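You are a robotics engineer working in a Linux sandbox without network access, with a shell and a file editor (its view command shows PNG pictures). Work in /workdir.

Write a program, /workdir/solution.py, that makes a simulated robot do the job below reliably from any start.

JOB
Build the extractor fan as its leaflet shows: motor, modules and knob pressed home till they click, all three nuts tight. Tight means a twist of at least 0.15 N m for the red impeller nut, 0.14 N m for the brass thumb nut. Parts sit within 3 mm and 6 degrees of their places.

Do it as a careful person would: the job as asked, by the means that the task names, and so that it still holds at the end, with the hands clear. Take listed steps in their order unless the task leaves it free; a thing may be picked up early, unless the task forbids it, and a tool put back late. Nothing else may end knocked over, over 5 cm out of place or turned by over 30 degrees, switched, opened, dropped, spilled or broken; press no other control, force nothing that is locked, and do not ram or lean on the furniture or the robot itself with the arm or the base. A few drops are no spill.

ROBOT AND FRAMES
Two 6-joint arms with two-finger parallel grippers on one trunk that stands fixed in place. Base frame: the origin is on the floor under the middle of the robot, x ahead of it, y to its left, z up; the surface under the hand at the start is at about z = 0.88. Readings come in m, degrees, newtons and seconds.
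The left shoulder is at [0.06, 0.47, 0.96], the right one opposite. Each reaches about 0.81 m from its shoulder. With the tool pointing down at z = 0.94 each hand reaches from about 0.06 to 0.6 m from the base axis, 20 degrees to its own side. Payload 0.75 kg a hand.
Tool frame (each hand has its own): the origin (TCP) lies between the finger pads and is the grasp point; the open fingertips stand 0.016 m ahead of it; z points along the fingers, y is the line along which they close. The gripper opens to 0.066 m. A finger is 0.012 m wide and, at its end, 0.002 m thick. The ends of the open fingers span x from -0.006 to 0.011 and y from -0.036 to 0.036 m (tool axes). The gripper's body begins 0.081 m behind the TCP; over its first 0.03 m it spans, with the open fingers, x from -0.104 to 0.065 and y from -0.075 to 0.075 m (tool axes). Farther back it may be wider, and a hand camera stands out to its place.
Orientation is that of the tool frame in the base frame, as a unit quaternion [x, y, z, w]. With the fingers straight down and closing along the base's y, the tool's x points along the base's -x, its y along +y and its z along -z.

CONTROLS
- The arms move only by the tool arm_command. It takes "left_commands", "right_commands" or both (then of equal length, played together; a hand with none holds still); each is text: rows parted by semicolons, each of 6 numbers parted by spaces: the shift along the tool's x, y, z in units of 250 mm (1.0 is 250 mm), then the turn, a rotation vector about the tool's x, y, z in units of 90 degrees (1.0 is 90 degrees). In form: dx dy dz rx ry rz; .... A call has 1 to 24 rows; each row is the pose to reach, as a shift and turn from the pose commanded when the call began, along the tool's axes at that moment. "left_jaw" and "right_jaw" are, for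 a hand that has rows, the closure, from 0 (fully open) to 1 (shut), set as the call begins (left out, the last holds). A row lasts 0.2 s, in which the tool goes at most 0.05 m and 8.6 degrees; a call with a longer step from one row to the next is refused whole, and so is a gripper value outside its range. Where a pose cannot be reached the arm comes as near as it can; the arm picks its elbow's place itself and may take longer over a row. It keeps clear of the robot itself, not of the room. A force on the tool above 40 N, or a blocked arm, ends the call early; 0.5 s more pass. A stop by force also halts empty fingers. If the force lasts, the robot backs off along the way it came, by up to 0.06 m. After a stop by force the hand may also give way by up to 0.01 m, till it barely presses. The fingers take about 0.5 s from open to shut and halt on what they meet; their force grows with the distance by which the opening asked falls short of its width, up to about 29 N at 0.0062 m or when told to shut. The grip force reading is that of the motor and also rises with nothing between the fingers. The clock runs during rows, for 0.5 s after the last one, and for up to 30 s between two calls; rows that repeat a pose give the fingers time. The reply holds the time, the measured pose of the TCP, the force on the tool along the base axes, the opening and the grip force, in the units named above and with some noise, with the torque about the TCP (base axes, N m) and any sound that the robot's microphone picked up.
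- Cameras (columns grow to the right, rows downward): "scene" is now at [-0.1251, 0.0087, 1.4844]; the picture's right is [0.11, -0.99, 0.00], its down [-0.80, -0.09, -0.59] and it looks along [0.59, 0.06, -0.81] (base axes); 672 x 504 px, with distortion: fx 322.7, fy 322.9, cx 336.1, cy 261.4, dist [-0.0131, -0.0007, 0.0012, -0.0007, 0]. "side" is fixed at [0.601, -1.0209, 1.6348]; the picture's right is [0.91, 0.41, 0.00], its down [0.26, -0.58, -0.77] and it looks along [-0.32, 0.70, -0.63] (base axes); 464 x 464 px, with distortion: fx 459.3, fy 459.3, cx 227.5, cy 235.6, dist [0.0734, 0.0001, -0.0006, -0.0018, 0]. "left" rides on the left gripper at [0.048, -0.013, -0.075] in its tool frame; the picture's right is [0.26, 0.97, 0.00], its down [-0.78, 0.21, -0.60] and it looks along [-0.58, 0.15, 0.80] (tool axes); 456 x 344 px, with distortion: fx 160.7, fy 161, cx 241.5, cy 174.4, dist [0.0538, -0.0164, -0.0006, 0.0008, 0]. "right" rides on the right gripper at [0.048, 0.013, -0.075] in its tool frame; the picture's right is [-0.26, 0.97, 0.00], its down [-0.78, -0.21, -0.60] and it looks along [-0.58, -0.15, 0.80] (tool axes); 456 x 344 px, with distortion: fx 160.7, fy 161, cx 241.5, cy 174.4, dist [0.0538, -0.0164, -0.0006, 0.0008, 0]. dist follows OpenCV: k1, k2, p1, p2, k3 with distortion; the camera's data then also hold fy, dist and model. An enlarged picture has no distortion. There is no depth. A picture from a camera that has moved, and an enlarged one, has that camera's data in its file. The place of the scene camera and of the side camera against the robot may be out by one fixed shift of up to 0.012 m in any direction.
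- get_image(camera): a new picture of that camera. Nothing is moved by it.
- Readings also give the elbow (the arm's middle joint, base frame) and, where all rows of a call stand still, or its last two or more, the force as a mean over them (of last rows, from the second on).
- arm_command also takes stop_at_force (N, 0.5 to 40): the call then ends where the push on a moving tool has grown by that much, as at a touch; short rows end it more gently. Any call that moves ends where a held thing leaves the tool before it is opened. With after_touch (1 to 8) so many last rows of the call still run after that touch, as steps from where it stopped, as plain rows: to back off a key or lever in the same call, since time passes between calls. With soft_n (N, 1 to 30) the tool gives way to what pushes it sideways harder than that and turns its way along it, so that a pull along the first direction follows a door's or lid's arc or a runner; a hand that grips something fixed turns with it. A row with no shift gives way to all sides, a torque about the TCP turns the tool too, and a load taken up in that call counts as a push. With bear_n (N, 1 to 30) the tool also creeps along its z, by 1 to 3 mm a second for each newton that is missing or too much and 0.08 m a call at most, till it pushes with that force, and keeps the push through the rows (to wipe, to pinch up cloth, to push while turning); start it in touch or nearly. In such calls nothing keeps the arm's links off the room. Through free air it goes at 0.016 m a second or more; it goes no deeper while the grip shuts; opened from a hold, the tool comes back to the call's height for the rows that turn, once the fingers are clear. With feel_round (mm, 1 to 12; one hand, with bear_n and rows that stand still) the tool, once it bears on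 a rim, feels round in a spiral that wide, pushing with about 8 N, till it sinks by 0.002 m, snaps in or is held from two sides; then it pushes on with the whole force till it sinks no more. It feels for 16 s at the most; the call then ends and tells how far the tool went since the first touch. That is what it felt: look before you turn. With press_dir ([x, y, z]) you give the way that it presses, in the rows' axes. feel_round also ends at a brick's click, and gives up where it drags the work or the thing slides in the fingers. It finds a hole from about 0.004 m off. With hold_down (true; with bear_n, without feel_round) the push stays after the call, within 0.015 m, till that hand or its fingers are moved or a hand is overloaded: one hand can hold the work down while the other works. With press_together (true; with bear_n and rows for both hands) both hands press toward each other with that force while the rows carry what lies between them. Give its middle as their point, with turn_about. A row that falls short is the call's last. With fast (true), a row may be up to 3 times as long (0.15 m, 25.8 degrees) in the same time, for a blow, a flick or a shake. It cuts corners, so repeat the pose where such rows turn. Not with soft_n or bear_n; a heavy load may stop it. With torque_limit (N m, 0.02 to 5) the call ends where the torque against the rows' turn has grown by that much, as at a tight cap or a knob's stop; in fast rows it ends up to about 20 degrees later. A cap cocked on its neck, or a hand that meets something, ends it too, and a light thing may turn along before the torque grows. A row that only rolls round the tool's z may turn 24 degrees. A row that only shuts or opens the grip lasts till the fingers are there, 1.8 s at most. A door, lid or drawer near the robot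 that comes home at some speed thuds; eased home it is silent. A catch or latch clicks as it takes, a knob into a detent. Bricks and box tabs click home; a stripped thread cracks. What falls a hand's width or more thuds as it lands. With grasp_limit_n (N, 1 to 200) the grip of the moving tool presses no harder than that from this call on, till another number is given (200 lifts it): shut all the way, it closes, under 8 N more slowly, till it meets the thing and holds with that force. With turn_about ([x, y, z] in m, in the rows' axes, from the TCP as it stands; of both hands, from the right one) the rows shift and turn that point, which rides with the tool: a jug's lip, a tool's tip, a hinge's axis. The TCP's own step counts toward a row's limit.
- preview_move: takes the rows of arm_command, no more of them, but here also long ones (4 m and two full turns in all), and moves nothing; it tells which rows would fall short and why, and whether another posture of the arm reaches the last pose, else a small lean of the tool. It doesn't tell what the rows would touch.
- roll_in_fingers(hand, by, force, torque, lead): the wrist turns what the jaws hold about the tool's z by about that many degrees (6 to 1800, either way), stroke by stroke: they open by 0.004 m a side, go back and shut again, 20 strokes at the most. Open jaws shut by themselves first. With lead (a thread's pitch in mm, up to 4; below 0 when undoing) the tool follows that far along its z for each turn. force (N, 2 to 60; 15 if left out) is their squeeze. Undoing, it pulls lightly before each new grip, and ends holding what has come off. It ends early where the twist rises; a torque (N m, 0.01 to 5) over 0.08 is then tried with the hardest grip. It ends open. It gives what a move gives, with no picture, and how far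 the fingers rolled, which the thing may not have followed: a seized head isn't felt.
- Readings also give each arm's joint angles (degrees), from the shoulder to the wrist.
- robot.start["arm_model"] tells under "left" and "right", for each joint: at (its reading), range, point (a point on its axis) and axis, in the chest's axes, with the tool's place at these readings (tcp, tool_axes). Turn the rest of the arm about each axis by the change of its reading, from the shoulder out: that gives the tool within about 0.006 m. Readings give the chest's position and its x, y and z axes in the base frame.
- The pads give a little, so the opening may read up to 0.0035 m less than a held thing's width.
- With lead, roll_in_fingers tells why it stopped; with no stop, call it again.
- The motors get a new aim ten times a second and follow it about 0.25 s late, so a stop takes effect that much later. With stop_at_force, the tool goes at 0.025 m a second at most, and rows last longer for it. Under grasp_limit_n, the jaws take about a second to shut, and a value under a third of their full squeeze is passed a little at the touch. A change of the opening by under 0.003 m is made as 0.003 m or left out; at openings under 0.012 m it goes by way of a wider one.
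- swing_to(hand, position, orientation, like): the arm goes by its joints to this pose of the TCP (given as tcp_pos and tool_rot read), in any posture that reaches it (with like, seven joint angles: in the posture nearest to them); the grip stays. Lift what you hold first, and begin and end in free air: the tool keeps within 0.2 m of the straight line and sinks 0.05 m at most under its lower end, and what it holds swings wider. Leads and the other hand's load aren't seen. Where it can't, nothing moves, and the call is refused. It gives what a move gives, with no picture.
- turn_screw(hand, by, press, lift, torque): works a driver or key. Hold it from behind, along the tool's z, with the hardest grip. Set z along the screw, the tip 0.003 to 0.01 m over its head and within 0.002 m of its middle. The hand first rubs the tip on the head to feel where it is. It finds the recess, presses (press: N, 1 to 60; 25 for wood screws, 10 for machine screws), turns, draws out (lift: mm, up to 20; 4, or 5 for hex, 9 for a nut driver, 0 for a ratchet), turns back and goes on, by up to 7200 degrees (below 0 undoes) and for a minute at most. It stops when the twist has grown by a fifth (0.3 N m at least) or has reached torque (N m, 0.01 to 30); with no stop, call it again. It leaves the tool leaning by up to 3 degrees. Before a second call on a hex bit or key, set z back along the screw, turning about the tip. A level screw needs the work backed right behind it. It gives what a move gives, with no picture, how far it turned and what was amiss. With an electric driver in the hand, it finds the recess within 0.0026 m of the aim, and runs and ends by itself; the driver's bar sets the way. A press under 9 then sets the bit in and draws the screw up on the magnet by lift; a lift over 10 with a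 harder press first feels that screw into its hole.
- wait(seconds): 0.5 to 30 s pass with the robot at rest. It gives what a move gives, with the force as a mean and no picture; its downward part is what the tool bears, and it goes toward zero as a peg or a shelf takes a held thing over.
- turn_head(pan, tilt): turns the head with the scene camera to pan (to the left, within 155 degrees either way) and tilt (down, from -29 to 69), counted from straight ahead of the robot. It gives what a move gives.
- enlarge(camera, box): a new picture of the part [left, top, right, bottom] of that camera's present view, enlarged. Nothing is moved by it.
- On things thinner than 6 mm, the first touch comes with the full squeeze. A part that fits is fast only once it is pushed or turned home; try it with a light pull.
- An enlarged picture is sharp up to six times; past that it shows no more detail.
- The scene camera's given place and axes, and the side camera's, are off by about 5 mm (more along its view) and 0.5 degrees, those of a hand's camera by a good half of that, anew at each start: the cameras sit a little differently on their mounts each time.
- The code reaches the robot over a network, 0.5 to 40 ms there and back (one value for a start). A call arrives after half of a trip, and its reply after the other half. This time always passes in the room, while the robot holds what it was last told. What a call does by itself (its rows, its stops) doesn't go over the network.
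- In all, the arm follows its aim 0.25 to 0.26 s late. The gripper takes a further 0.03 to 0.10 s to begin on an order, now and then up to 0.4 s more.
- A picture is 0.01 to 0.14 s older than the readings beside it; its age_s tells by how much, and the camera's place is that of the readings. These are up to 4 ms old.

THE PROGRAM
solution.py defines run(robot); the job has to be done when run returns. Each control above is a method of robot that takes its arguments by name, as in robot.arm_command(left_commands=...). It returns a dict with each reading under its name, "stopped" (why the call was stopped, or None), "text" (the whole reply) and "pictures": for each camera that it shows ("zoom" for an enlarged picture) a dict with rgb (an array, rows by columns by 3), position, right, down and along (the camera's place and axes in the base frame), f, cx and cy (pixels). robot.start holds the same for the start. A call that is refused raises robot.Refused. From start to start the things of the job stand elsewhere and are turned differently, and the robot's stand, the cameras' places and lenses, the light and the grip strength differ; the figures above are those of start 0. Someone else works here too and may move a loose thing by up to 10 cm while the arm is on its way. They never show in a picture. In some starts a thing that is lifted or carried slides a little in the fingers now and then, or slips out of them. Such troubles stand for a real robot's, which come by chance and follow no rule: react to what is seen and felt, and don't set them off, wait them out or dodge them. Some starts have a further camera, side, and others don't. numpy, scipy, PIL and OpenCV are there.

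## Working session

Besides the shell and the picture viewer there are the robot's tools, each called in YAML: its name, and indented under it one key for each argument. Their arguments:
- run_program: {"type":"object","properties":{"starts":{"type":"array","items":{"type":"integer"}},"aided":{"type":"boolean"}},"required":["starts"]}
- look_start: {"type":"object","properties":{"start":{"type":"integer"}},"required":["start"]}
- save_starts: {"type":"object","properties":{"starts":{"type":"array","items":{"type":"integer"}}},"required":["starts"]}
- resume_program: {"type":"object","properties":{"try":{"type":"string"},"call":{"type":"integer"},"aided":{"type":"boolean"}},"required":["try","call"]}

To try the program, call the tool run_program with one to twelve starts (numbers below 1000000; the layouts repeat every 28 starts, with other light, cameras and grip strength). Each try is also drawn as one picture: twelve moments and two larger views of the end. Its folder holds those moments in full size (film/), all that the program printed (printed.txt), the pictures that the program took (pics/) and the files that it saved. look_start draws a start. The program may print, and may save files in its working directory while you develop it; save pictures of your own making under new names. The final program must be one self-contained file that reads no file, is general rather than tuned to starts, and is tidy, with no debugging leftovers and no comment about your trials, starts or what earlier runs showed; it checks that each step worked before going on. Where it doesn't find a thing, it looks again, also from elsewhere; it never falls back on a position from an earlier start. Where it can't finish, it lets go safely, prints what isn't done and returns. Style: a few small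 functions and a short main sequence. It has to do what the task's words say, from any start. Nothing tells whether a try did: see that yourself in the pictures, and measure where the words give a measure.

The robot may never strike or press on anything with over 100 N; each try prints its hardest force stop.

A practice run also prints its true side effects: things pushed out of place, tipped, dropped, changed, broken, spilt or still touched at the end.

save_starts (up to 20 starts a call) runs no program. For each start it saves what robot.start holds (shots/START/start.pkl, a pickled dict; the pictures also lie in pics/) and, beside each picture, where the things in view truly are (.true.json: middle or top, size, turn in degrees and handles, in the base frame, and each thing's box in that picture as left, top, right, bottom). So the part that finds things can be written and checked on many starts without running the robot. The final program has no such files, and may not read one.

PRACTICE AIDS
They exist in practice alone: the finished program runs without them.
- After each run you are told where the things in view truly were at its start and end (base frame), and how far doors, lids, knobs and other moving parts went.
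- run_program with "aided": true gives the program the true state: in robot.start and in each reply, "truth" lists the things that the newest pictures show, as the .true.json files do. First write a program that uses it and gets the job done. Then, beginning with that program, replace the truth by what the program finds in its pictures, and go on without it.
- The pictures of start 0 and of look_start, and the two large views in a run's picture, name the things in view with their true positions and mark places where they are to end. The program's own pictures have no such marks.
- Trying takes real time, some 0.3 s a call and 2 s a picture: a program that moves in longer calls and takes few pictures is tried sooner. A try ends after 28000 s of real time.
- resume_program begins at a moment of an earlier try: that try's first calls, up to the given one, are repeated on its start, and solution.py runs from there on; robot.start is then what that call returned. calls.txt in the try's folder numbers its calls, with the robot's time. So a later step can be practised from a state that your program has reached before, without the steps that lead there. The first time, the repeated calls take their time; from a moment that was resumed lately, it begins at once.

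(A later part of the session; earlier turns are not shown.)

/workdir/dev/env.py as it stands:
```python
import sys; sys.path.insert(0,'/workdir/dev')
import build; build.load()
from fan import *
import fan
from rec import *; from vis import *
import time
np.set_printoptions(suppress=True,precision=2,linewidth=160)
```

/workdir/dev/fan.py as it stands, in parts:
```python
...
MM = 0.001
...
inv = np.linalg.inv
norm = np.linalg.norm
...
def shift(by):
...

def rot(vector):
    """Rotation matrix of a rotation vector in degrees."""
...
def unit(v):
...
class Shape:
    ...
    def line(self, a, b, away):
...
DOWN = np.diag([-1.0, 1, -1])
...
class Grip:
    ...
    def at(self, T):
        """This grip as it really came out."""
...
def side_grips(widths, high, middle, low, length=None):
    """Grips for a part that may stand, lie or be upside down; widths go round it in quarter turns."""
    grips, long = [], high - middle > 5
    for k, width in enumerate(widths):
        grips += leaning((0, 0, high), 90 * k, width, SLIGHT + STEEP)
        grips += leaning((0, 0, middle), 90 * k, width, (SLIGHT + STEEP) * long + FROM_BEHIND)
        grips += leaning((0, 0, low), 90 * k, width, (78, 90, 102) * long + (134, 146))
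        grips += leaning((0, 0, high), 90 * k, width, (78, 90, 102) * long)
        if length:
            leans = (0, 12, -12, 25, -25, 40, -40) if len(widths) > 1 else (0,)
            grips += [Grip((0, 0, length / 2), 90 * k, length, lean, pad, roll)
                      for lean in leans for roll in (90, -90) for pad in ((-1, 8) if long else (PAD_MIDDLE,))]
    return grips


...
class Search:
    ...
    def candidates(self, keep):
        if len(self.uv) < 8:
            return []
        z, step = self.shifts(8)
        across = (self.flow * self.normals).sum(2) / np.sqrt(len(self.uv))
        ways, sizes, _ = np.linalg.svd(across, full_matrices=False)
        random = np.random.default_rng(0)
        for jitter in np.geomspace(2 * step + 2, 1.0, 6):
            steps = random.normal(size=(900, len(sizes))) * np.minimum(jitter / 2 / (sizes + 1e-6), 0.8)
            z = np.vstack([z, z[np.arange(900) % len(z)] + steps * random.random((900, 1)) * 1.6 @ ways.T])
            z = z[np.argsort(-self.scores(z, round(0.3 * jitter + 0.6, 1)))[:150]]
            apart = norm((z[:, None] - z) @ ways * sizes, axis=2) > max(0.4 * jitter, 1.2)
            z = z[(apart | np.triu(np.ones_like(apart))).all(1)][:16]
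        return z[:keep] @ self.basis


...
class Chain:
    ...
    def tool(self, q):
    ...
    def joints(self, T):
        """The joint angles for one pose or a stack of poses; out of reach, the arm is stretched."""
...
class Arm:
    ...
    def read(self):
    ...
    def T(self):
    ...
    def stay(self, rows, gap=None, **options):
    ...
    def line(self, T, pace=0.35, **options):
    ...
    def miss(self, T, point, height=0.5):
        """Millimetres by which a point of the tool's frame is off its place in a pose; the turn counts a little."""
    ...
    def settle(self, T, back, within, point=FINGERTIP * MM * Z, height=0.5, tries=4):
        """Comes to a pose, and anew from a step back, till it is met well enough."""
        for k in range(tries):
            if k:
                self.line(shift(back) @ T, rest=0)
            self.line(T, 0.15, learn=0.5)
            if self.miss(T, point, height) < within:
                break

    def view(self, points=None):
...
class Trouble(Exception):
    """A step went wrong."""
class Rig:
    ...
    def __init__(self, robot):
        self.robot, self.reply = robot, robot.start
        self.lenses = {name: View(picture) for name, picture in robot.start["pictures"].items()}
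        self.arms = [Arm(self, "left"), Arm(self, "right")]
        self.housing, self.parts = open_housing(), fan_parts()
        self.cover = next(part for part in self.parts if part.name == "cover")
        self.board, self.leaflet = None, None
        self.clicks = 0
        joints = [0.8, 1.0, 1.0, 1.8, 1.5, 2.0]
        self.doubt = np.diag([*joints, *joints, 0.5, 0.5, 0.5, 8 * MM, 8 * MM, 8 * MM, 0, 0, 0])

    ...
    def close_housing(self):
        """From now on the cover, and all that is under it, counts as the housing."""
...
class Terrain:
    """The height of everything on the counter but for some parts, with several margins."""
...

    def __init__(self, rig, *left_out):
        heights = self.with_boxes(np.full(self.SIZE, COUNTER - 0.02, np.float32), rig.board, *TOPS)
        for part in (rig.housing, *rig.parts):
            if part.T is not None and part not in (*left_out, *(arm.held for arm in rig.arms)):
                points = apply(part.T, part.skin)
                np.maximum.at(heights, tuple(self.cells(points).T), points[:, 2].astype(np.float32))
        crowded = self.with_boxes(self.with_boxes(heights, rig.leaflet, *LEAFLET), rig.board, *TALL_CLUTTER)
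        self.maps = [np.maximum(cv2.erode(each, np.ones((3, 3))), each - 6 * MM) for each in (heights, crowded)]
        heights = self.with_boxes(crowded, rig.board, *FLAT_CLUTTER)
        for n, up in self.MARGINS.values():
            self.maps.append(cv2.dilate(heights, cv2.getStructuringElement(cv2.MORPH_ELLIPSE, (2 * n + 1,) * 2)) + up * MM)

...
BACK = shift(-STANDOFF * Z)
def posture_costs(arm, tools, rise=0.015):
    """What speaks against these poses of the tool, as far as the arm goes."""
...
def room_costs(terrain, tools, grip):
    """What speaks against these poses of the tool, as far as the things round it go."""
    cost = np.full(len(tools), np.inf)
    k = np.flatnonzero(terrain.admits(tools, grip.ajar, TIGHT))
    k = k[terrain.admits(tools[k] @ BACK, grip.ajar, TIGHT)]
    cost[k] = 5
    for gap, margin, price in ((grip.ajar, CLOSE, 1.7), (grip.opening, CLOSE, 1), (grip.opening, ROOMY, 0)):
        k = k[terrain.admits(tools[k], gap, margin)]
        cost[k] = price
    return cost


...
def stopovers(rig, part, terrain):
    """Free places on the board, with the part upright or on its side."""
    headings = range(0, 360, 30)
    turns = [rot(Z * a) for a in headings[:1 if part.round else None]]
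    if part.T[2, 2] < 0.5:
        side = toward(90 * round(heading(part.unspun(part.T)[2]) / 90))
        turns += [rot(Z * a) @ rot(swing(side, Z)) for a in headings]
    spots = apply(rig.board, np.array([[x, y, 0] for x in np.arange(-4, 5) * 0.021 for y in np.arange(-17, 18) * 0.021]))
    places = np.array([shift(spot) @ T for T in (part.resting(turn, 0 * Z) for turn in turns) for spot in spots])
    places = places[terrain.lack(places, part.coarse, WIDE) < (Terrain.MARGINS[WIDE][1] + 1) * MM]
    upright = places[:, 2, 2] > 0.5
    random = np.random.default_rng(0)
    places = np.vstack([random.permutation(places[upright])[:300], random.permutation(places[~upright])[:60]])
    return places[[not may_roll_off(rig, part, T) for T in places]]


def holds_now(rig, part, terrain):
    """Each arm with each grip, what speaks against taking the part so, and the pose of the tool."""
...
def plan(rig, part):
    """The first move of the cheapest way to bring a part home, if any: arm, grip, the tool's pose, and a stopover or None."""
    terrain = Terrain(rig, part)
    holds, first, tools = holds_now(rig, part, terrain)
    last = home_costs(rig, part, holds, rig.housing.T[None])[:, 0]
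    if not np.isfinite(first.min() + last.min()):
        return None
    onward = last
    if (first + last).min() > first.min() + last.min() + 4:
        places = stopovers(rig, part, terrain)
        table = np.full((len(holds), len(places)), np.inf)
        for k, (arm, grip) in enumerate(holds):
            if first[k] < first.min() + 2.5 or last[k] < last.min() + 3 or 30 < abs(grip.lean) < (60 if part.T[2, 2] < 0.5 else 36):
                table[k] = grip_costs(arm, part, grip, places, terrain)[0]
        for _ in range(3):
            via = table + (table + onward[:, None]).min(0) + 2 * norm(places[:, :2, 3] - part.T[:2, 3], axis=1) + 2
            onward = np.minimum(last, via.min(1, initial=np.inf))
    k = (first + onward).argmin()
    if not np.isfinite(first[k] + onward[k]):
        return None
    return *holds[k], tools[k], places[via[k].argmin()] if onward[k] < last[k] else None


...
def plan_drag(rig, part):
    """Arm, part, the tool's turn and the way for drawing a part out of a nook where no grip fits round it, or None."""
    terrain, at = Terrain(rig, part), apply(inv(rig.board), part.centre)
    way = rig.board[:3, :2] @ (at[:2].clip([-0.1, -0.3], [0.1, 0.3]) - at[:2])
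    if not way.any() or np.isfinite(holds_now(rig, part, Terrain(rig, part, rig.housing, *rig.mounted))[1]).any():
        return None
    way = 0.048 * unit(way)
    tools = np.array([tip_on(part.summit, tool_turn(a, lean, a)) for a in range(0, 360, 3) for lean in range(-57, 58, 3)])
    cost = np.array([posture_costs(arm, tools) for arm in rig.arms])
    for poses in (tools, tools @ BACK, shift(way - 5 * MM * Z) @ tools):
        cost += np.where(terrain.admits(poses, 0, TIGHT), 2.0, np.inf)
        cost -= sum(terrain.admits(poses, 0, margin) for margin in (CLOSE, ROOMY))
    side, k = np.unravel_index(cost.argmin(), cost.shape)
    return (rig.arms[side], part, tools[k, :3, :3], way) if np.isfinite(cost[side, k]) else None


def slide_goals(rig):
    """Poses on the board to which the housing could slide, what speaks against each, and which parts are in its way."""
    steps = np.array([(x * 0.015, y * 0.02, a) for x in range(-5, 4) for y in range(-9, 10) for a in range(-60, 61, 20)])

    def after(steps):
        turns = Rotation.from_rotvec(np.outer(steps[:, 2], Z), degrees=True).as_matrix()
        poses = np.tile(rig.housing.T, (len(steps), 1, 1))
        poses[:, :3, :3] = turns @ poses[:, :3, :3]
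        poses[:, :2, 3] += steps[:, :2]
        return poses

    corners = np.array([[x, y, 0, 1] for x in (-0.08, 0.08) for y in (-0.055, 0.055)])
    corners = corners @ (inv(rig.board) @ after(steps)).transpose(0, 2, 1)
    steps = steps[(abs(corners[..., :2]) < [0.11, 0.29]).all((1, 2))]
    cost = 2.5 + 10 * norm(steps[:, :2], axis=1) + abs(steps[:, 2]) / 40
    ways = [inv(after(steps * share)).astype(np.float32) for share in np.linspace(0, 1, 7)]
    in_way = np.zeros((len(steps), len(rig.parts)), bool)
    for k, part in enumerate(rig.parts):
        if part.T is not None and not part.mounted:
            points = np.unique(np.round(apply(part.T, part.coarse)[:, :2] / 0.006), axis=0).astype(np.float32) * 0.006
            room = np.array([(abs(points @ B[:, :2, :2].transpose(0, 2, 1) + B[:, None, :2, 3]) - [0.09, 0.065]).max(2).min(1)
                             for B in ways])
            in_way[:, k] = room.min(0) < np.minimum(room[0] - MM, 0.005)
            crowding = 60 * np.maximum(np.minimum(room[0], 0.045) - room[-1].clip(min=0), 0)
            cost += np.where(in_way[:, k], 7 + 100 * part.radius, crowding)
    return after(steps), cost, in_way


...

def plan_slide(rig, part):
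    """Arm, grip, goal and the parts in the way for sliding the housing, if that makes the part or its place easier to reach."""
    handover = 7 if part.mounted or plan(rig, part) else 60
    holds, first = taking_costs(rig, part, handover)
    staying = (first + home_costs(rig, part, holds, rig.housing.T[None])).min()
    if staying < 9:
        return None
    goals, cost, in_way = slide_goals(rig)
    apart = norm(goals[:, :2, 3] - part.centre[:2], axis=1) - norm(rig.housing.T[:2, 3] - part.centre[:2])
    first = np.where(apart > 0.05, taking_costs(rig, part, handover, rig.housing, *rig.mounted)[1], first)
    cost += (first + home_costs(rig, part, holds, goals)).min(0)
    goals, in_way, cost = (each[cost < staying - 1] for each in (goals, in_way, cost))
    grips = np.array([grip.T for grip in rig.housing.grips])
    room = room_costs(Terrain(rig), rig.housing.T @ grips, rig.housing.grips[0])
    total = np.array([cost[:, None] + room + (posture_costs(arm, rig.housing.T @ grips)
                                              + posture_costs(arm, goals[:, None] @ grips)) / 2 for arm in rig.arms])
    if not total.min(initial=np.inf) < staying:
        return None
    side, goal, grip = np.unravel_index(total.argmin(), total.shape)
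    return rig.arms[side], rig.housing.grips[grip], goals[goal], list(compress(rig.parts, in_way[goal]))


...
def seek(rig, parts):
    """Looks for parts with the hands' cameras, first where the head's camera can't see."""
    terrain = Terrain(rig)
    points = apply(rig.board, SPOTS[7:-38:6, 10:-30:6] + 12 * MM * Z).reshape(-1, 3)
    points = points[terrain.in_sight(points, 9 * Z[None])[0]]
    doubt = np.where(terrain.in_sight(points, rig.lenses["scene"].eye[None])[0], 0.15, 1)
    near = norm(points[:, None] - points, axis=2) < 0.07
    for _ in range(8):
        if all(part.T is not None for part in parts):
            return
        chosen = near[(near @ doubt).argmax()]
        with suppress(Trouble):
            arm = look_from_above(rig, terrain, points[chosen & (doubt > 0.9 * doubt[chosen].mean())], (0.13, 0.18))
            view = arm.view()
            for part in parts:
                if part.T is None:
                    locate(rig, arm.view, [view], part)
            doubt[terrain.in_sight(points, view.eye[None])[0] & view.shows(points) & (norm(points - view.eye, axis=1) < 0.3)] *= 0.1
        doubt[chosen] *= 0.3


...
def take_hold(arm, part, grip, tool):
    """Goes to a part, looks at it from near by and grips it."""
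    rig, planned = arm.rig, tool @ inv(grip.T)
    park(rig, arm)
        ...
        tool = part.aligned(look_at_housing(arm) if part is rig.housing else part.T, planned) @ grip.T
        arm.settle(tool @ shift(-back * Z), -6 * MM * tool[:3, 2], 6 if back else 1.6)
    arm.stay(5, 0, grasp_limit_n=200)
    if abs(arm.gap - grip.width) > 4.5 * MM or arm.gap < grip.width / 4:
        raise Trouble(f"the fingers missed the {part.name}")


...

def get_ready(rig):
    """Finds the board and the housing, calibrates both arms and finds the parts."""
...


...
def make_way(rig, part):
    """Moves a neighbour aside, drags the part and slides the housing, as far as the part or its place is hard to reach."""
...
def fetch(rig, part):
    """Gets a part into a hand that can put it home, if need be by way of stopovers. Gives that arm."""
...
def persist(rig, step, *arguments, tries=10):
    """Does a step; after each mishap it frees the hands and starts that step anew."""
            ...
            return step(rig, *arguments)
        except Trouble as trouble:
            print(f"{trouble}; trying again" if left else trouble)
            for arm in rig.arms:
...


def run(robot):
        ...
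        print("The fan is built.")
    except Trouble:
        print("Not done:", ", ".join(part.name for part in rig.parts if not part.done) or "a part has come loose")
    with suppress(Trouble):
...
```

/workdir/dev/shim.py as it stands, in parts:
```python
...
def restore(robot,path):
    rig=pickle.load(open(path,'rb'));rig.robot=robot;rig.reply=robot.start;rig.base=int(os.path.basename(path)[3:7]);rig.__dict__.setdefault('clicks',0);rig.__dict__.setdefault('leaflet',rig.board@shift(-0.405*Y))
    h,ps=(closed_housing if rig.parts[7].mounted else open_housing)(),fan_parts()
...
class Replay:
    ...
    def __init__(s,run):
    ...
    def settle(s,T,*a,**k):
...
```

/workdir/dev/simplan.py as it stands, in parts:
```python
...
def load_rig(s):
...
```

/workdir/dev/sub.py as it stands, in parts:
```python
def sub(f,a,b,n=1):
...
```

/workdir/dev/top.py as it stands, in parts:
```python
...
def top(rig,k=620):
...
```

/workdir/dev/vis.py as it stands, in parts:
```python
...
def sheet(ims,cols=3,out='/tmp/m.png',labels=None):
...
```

View /tmp/m.png

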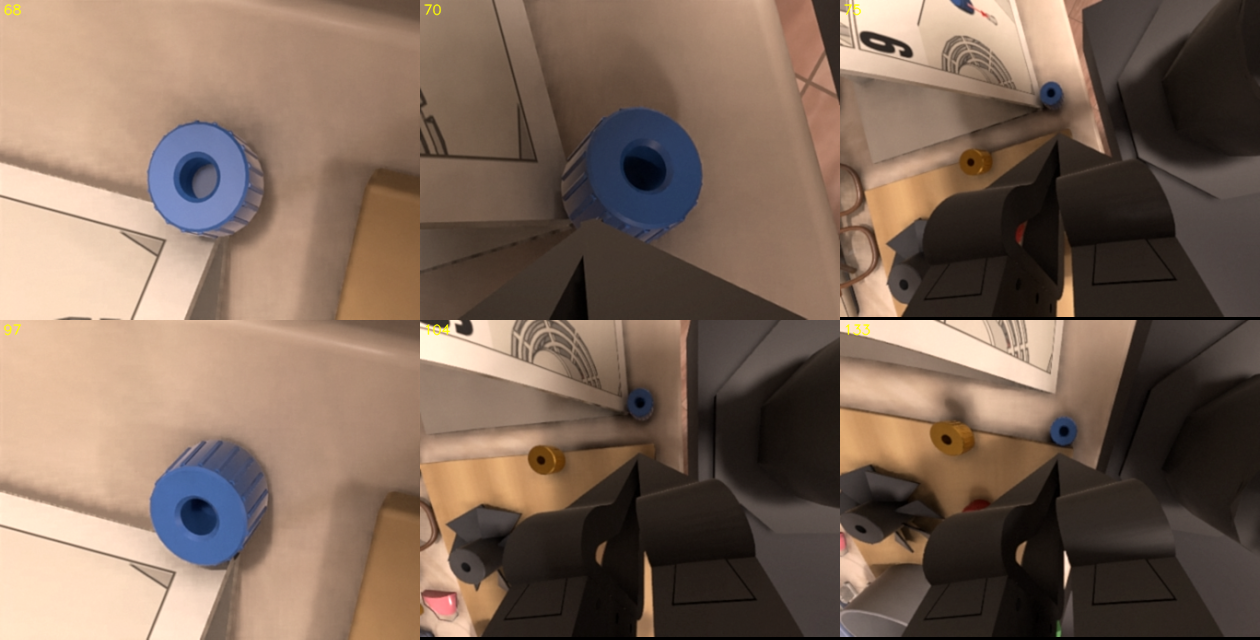

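```bash
cd /workdir && cat dev/sub.py dev/two.sh dev/det.sh dev/tro.sh && python - <<'E'
exec(open('dev/sub.py').read())
sub('c_parts','(78, 90, 102) * long + (134, 146))','(78, 90, 102) * long + (134, 146, 161, 174))')
sub('i_plan','''    """Free places on the board, with the part upright or on its side."""
    headings = range(0, 360, 30)
    turns = [rot(Z * a) for a in headings[:1 if part.round else None]]
    if part.T[2, 2] < 0.5:
''','''    """Free places on the board, with the part as it lies now or nearer to upright."""
    headings = range(0, 360, 30)
    turns = [rot(Z * a) for a in headings[:1 if part.round else None]]
    if part.T[2, 2] < -0.7:
        turns += [turn @ DOWN for turn in turns]
    if part.T[2, 2] < 0.5:
''')
sub('i_plan','''    upright = places[:, 2, 2] > 0.5
    random = np.random.default_rng(0)
    places = np.vstack([random.permutation(places[upright])[:300], random.permutation(places[~upright])[:60]])
''','''    random = np.random.default_rng(0)
    places = np.vstack([random.permutation(places[places[:, 2, 2].round() == up])[:n] for up, n in ((1, 300), (0, 60), (-1, 30))])
''')
sub('i_plan','''            if first[k] < first.min() + 2.5 or last[k] < last.min() + 3 or 30 < abs(grip.lean) < (60 if part.T[2, 2] < 0.5 else 36):
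''','''            turning = 30 < abs(grip.lean) < (60 if part.T[2, 2] < 0.5 else 36) or (120 < abs(grip.lean) < 150 and part.T[2, 2] < -0.7)
            if first[k] < first.min() + 2.5 or last[k] < last.min() + 3 or turning:
''')
sub('i_plan','''    way = rig.board[:3, :2] @ (at[:2].clip([-0.1, -0.3], [0.1, 0.3]) - at[:2])
    if not way.any() or np.isfinite(holds_now(rig, part, Terrain(rig, part, rig.housing, *rig.mounted))[1]).any():
        return None
    way = 0.048 * unit(way)
''','''    room = at[0] - 0.115 - part.radius
    if room < 0.015 or np.isfinite(holds_now(rig, part, Terrain(rig, part, rig.housing, *rig.mounted))[1]).any():
        return None
    way = -min(room, 0.048) * rig.board[:3, 0]
''')
sub('i_plan','''    for poses in (tools, tools @ BACK, shift(way - 5 * MM * Z) @ tools):
''','''    for poses in (tools, tools @ BACK, *(shift(way * share - 5 * MM * Z) @ tools for share in (0.5, 1))):
''')
sub('i_plan','for drawing a part out of a nook where no grip fits round it, or None.','for drawing a part toward the board if no grip fits round it, or None.')
E
time bash dev/two.sh dev/simplan.py "25 20 22 21 14 15 16" "17 18 19 23 24 26 27" | cut -c1-420
```

```text
def sub(f,a,b,n=1):
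    f=f if f[0]=='/' else '/workdir/'+f
    s=open(f).read();assert a in s,(f,a[:60]);open(f,'w').write(s.replace(a,b,n))
def between(f,a,b,new):
    f='/workdir/'+f;s=open(f).read();i=s.index(a);j=s.index(b,i+1) if b else len(s);open(f,'w').write(s[:i]+new+s[j:])
# two.sh script "A" "B"
cd /workdir; export OMP_NUM_THREADS=1; python -c "exec(open('/workdir/dev/env.py').read())"; (python $1 $2 > /tmp/a.txt 2>&1 & python $1 $3 > /tmp/b.txt 2>&1; wait); cat /tmp/a.txt /tmp/b.txt
bash dev/two.sh dev/t_det.py "28 29 30 31 32 33 34" "36 37 38 39 40 41" | sed -E 's/\| [a-z ]{4} ([12][0-9] )?[4-7][0-9]\([0-2],[0-2]\) //g; s/\| [a-z ]{4} [4-7][0-9]\([0-2],[0-2]\)$//'
# tro.sh RUN : troubles and odd events of each start
for d in /workdir/runs/$1_*; do echo "== ${d##*_} $(grep DONE $d/log.txt | tail -1 | cut -c1-60)"; grep -E "TROUBLE|  >|Traceback|has_moved" $d/log.txt | grep -v "torque grew" | grep -v "\['heard: snap'\]" | sed 's/; the commanded pose.*//' | cut -c1-130; done
25 56s | duct: r0 0.50 | moto_: r34 r0 0.50 | impe: r0 0.50 | red : r0 0.50 | humi_: r-40 r-12 0.47 | capa_: r-78 r40 r0 0.41 | time: r-24 0.43 | cove: l-24 0.61 | bras: r24! r0 0.45 | bras: [r [-15 -40] 0] r-34! r0 0.48 | knob_: <drag r e146 lean 35> r-146! r34 0.39
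20 53s | duct: r34 0.67 | moto: r-54 l-12 0.60 | impe: [r [ 0 -160] 0] r12 0.55 | red : <drag r e48 lean 57> [r [-30 -60] 0] r-46!e43 r0 0.49 | humi_: r-102 l46 r-12 0.49 | capa_: l40 r0 0.41 | time: l-24 r-12 0.44 | cove: l12 r-24 0.48 | bras: r0 0.49 | bras: r-12 r0 0.49 | knob: r-24!e42 0.44
22 62s | duct: r0 0.46 | moto_: l-54 r0 0.46 | impe: r0 0.46 | red : r24 r0 0.46 | humi_: l-90 l-40 r-12 0.54 | capa_: [r [-15 -80] 0] r-110 r40 r0 0.42 | time: r-24 0.45 | cove: l-12 r0 0.41 | bras: <drag r e86 lean 39> r-12! r0 0.50 | bras: r0 0.32 | knob: r0 0.45
21 54s | duct: r24 0.64 | moto_: l40 l-12 0.56 | impe: r-34 0.64 | red : [r [ 0 -180] 0] r-24! r0 0.50 | humi_: r54! r-12 0.49 | capa_: l-46 r0 0.42 | time: l-12 r-12 0.45 | cove: l-12 r-12 0.49 | bras: r-12 r0 0.49 | bras: r-24 r0 0.50 | knob: r34! 0.45
14 61s {moto}r-54 | duct: r34 0.69 | moto: {red }r-24 [l [ -15 -100] -60] r-12 0.58 | impe: r-24 0.58 | red : {bras}r0 [r [-15 -60] -40] r-24 r0 0.51 | humi_: l-78 r34 r-12 0.55 | capa_: l90 l-40 r-24 0.60 | time: l-24 r-24 0.58 | cove: l-12 r-34 0.53 | bras: [r [ 30 -20] 60] r0 0.48 | bras: [r [ 0 -60] -60] r0 0.50 | knob: r-12! 0.55
15 54s | duct: r24 0.64 | moto: l-40 l-12 0.56 | impe: r-34 0.64 | red : [r [ 0 -180] 0] r0 0.51 | humi_: r90 r46 r-12 0.49 | capa_: r78 r54 r0 0.42 | time: l-12 r-12 0.45 | cove: l-12 r-12 0.49 | bras: r-24 r0 0.49 | bras: r0 0.51 | knob_: [r [-15 60] 0] r110! r54 r0 0.47
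16 25s | duct: [l [-45 -20] 0] r34 0.66 | moto_: l-34 l0 0.54 | impe: r-34 0.66 | red : [r [ 0 20] 0] r-12 l-24 l0 0.53 | humi_: l-54! l-24 0.61 | capa_: l54! l-12 0.57 | time: l-24 0.59 | cove: l-12 0.55 | bras: {knob}r0 [l [ 15 -160] -20] r0 0.50 | bras: [r [ 15 -20] 60] r0 0.50 | knob: r-12 0.54
17 62s | duct: [r [-15 -20] 40] r34 0.67 | moto_: l46 l-12 0.55 | impe: r-12 l-34 0.55 | red : {humi}r-102 [r [ 0 -160] 40] r0 0.53 | humi_: r90 r34 r-24 0.61 | capa_: l54 r-12 0.56 | time: l-12 r-24 0.59 | cove: l0 r-34 0.55 | bras: [r [ 0 180] 60] r0 l34! l0 0.52 | bras: [l [ 0 -120] -40] r24 r0 0.50 | knob: r-34 0.64
18 39s {capa}r-46 | duct: r0 0.49 | moto: r0 0.49 | impe: r0 0.49 | red : r0 0.49 | humi_: l-34 r-12 0.47 | capa: r0 0.40 | time: r-24 0.43 | cove: l0 r12 0.47 | bras: r0e42 0.46 | bras: r0! 0.50 | knob: r0 0.43
19 53s | duct: r0 0.49 | moto_: r34 r0 0.49 | impe: r0 0.49 | red : r0 0.49 | humi_: l-90 l40 r-12 0.47 | capa_: {time}l-24 r90 r40 r0 0.40 | time: r-24 0.42 | cove: l12 r-12 0.47 | bras: r0 0.46 | bras: r0! 0.50 | knob: r0 0.42
23 52s | duct: r0 0.49 | moto_: r54 r0 0.49 | impe: r0 0.49 | red _: r90! r40 r0 0.49 | humi_: r34! r-12 0.47 | capa_: l78 l54 r0 0.40 | time: r-24 0.43 | cove: l0 r-12 0.47 | bras: r0 0.46 | bras: r0 0.50 | knob: r0 0.43
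24 57s | duct: r-34 0.66 | moto_: [r [ 15 -120] 20] r-90 r-34 r-12 0.58 | impe: r-24 0.58 | red : [r [-30 -80] 20] r-46 r0 0.49 | humi_: l90 l40 r-12 0.54 | capa_: {time}l-24 l102e43 l40 r0 0.46 | time: l-24 r-12 0.50 | cove: l-24 r-12 0.49 | bras: [r [-15 60] -60] r0 0.48 | bras: [r [ 30 -60] 40] r0 0.49 | knob: [r [-15 60] 0] r-46 r-12 0.51
26 47s | duct: r24 0.63 | moto: [l [-45 -20] 0] r-12 0.59 | impe: r24 0.59 | red : {bras}r0 [r [ 45 -160] 0] l-24 r0 0.51 | humi_: l-90 r34 r-24 0.59 | capa_: l-40 r-12 0.56 | time: l-12 r-24 0.58 | cove: l12 r-24 0.53 | bras: FAIL first 2.0 last inf FAIL first 2.0 last inf | bras: r0 0.44 | knob: r-24 0.58
27 46s | duct: r0 0.56 | moto_: r40 r-12 0.56 | impe: r-12 0.56 | red : [r [ 0 -80] 0] r0 0.50 | humi_: l54 r-12 0.49 | capa_: l90 l-40 r0 0.41 | time: l-24 r0 0.44 | cove: l-12 r-12 0.48 | bras: r0 0.48 | bras: r12! r0 0.50 | knob: r12 0.44Traceback (most recent call last):
  File "<stdin>", line 2, in <module>
  File "<string>", line 3, in sub
FileNotFoundError: [Errno 2] No such file or directory: '/workdir/c_parts'

real	6m7.476s
user	11m55.535s
sys	0m4.986s
```

```bash
cd /workdir && cat > dev/sub.py <<'E'
def _p(f): return f if f[0]=='/' else '/workdir/'+f if '.' in f else f'/workdir/src/{f}.py'
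def sub(f,a,b,n=1):
    f=_p(f);s=open(f).read();assert a in s,(f,a[:60]);open(f,'w').write(s.replace(a,b,n))
def between(f,a,b,new):
    f=_p(f);s=open(f).read();i=s.index(a);j=s.index(b,i+1) if b else len(s);open(f,'w').write(s[:i]+new+s[j:])
E
python - <<'E'
exec(open('dev/sub.py').read())
sub('c_parts','(78, 90, 102) * long + (134, 146))','(78, 90, 102) * long + (134, 146, 161, 174))')
sub('i_plan','''    """Free places on the board, with the part upright or on its side."""
    headings = range(0, 360, 30)
    turns = [rot(Z * a) for a in headings[:1 if part.round else None]]
    if part.T[2, 2] < 0.5:
''','''    """Free places on the board, with the part as it lies now or nearer to upright."""
    headings = range(0, 360, 30)
    turns = [rot(Z * a) for a in headings[:1 if part.round else None]]
    if part.T[2, 2] < -0.7:
        turns += [turn @ DOWN for turn in turns]
    if part.T[2, 2] < 0.5:
''')
sub('i_plan','''    upright = places[:, 2, 2] > 0.5
    random = np.random.default_rng(0)
    places = np.vstack([random.permutation(places[upright])[:300], random.permutation(places[~upright])[:60]])
''','''    random = np.random.default_rng(0)
    places = np.vstack([random.permutation(places[places[:, 2, 2].round() == up])[:n] for up, n in ((1, 300), (0, 60), (-1, 30))])
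''')
sub('i_plan','''            if first[k] < first.min() + 2.5 or last[k] < last.min() + 3 or 30 < abs(grip.lean) < (60 if part.T[2, 2] < 0.5 else 36):
''','''            turning = 30 < abs(grip.lean) < (60 if part.T[2, 2] < 0.5 else 36) or (120 < abs(grip.lean) < 150 and part.T[2, 2] < -0.7)
            if first[k] < first.min() + 2.5 or last[k] < last.min() + 3 or turning:
''')
sub('i_plan','''    way = rig.board[:3, :2] @ (at[:2].clip([-0.1, -0.3], [0.1, 0.3]) - at[:2])
    if not way.any() or np.isfinite(holds_now(rig, part, Terrain(rig, part, rig.housing, *rig.mounted))[1]).any():
        return None
    way = 0.048 * unit(way)
''','''    room = at[0] - 0.115 - part.radius
    if room < 0.015 or np.isfinite(holds_now(rig, part, Terrain(rig, part, rig.housing, *rig.mounted))[1]).any():
        return None
    way = -min(room, 0.048) * rig.board[:3, 0]
''')
sub('i_plan','''    for poses in (tools, tools @ BACK, shift(way - 5 * MM * Z) @ tools):
''','''    for poses in (tools, tools @ BACK, *(shift(way * share - 5 * MM * Z) @ tools for share in (0.5, 1))):
''')
sub('i_plan','for drawing a part out of a nook where no grip fits round it, or None.','for drawing a part toward the board if no grip fits round it, or None.')
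E
cat > /tmp/t26.py <<'E'
exec(open('/workdir/dev/simplan.py').read().split("if __name__")[0])
import top
rig=load_rig(26);p=None
for p in rig.parts[:8]:
    fan.make_way(rig,p);fan.fetch(rig,p);p.mounted=p.done=True;p.T=rig.housing.T@p.home
rig.close_housing()
rig.robot=None;pickle.dump(rig,open('/tmp/r26.pkl','wb'))
sheet([top.top(rig,1000)],1)
E
export OMP_NUM_THREADS=1; python -c "exec(open('/workdir/dev/env.py').read())"; (python dev/simplan.py 25 20 | cut -c1-420) & python /tmp/t26.py; wait
```

```text
25 46s | duct: r0 0.50 | moto_: r34 r0 0.50 | impe: r0 0.50 | red : r0 0.50 | humi_: r-40 r-12 0.47 | capa_: r-78 r40 r0 0.41 | time: r-24 0.43 | cove: l-24 0.61 | bras: r24! r0 0.45 | bras: [r [-15 -40] 0] r-34! r0 0.48 | knob_: r-174! r-134 r34 0.39
20 43s | duct: r34 0.67 | moto: r-54 l-12 0.60 | impe: [r [ 0 -160] 0] r12 0.55 | red : <drag r e48 lean 57> [r [-30 -60] 0] r-46!e43 r0 0.49 | humi_: r-102 l46 r-12 0.49 | capa_: l40 r0 0.41 | time: l-24 r-12 0.44 | cove: l12 r-24 0.48 | bras: r0 0.49 | bras: r-12 r0 0.49 | knob: r-24!e42 0.44
```

View /tmp/m.png

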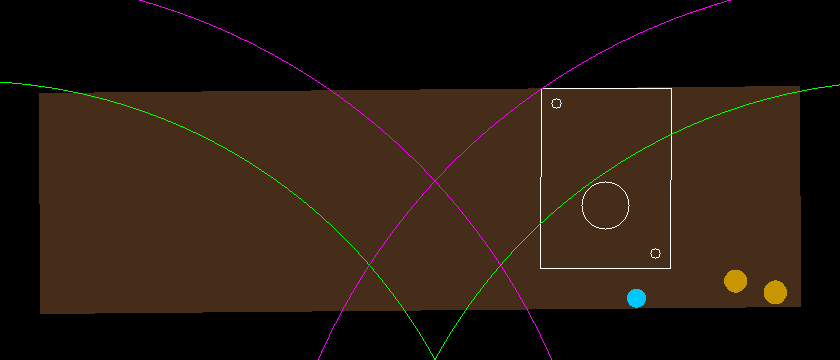

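```bash
cd /workdir && python - <<'E'
exec(open('dev/sub.py').read())
sub('i_plan','''    steps = np.array([(x * 0.015, y * 0.02, a) for x in range(-5, 4) for y in range(-9, 10) for a in range(-60, 61, 20)])
''','''    angles = (-120, -90, *range(-60, 61, 20), 90, 120)
    steps = np.array([(x * 0.015, y * 0.02, a) for x in range(-5, 4) for y in range(-9, 10) for a in angles])
''')
sub('i_plan','''abs(steps[:, 2]) / 40
    ways = [inv(after(steps * share)).astype(np.float32) for share in np.linspace(0, 1, 7)]''','''abs(steps[:, 2]) / 40 + 4 * (abs(steps[:, 2]) > 60)
    ways = [inv(after(steps * share)).astype(np.float32) for share in np.linspace(0, 1, 9)]''')
sub('i_plan','''    total = np.array([cost[:, None] + room + (posture_costs(arm, rig.housing.T @ grips)
                                              + posture_costs(arm, goals[:, None] @ grips)) / 2 for arm in rig.arms])
''','''    total = np.array([cost[:, None] + room + stroke_costs(arm, rig.housing.T @ grips, goals[:, None] @ grips) for arm in rig.arms])
''')
sub('i_plan','''def plan_slide(rig, part):''','''def stroke_costs(arm, starts, ends):
    """What speaks against going from these poses of the tool to those without letting go."""
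    unwinds = abs(arm.chain.joints(ends) - arm.chain.joints(starts)).max(-1) > 170
    return np.where(unwinds, np.inf, posture_costs(arm, starts) + posture_costs(arm, ends)) / 2


def plan_slide(rig, part):''')
sub('i_plan','''        cost[k] = price
    return cost
''','''        cost[k] = price
    return cost + sum(4 * (abs(tools - T) < [0.4, 0.4, 0.4, 0.012]).all((1, 2)) for T in terrain.mishaps)
''')
sub('h_room','''    def __init__(self, rig, *left_out):
''','''    def __init__(self, rig, *left_out):
        self.mishaps = rig.mishaps
''')
sub('g_rig','''        self.clicks = 0
''','''        self.clicks = 0
        self.mishaps = []  # poses of the tool in which taking hold went wrong
''')
sub('f_arm','''        """Comes to a pose, and anew from a step back, till it is met well enough."""''','''        """Comes to a pose, and anew from a step back, till it is met well enough. Tells whether the way was free."""''')
sub('f_arm','''            if self.miss(T, point, height) < within:
                break
''','''            miss = self.miss(T, point, height)
            if miss < within or (k and miss > 10):
                break
        return miss < 10
''')
sub('k_hands','''        arm.settle(tool @ shift(-back * Z), -6 * MM * tool[:3, 2], 6 if back else 1.6)
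    arm.stay(5, 0, grasp_limit_n=200)
    if abs(arm.gap - grip.width) > 4.5 * MM or arm.gap < grip.width / 4:
''','''        if not arm.settle(tool @ shift(-back * Z), -6 * MM * tool[:3, 2], 6 if back else 1.6):
            rig.mishaps.append(tool)
            arm.line(arm.T @ BACK)
            raise Trouble(f"the hand can't get to the {part.name} that way")
    arm.stay(5, 0, grasp_limit_n=200)
    if abs(arm.gap - grip.width) > 4.5 * MM or arm.gap < grip.width / 4:
        rig.mishaps.append(tool)
''')
sub('m_job','''        except Trouble as trouble:
''','''        except MISHAPS as trouble:
''')
sub('m_job','''                    with suppress(Trouble):
                        if arm.held or k == 0:''','''                    with suppress(*MISHAPS):
                        if arm.held or k == 0:''')
sub('m_job','''        with suppress(Trouble):
            persist(rig, secure''','''        with suppress(*MISHAPS):
            persist(rig, secure''')
sub('m_job','''    except Trouble:
        print("Not''','''    except MISHAPS:
        print("Not''')
sub('m_job','''    with suppress(Trouble):
        persist(rig, park''','''    with suppress(*MISHAPS):
        persist(rig, park''')
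sub('m_job','''def get_ready(rig):''','''MISHAPS = (Trouble, ValueError)  # a fit or a choice with nothing to go by ends in a ValueError


def get_ready(rig):''')
sub('dev/shim.py',"rig.__dict__.setdefault('clicks',0)","rig.__dict__.setdefault('clicks',0);rig.__dict__.setdefault('mishaps',[])")
E
grep -n "def ref_rig" -A8 dev/mosaic.py; grep -h "settle" runs/048_*/log.txt runs/045_*/log.txt | python -c "
import sys,re,numpy as np
v=np.array([[float(x) for x in re.findall(r'-?\d+\.?\d*',l)[:3]] for l in sys.stdin]);m=np.linalg.norm(v*[1,1,.5],axis=1);print(len(m),np.sort(m)[-25:].round(1))"; cp dev/whole.py solution.py; cat solution.py; bash dev/two.sh dev/simplan.py "26" "17" | cut -c1-420
```

```text
25:def ref_rig(s):
26-    r=Mosaic(s);rig=Rig(r);d=pickle.load(open(f'/workdir/data/ref{s}.pkl','rb'));rig.board=d['board'];rig.lenses['scene'].camera=d['camera']
27-    for p,T in zip((rig.housing,*rig.parts),d['poses']): p.T=T
28-    fan.find_leaflet(rig,rig.view());return rig
819 [ 3.3  3.3  3.3  3.4  3.4  3.5  3.5  3.6  3.7  3.7  3.7  3.7  3.8  3.9
  3.9  4.2  4.2  4.4  4.6  4.6  4.8  4.9  7.6 11.5 17.6]
exec(open('/workdir/dev/env.py').read())
import shim
def run(robot): shim.whole(robot)
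26 46s | duct: r24 0.63 | moto: [l [-45 -20] 0] r-12 0.59 | impe: r24 0.59 | red : {bras}r0 [r [ 45 -160] 0] l-24 r0 0.51 | humi_: l-90 r34 r-24 0.59 | capa_: l-40 r-12 0.56 | time: l-12 r-24 0.58 | cove: l12 r-24 0.53 | bras: [r [0 0] 120] r0 0.49 | bras: [r [0 0] -60] r0 0.49 | knob: r-24 0.58
17 51s | duct: [r [-15 -20] 40] r34 0.67 | moto_: l46 l-12 0.55 | impe: r-12 l-34 0.55 | red : {humi}r-102 [r [ 0 -160] 40] r0 0.53 | humi_: r90 r34 r-24 0.61 | capa_: l54 r-12 0.56 | time: l-12 r-24 0.59 | cove: l0 r-34 0.55 | bras: [r [-15 -20] -90] r0 0.51 | bras: [r [45 0] 60] r24 r0 0.50 | knob: r-24 0.57
```

```bash
cd /workdir && cp -r src data/src_050; df -h /workdir | tail -1; du -sh runs
```

```text
/dev/vda        252G  8.1G   74G  10% /
6.1G	runs
```

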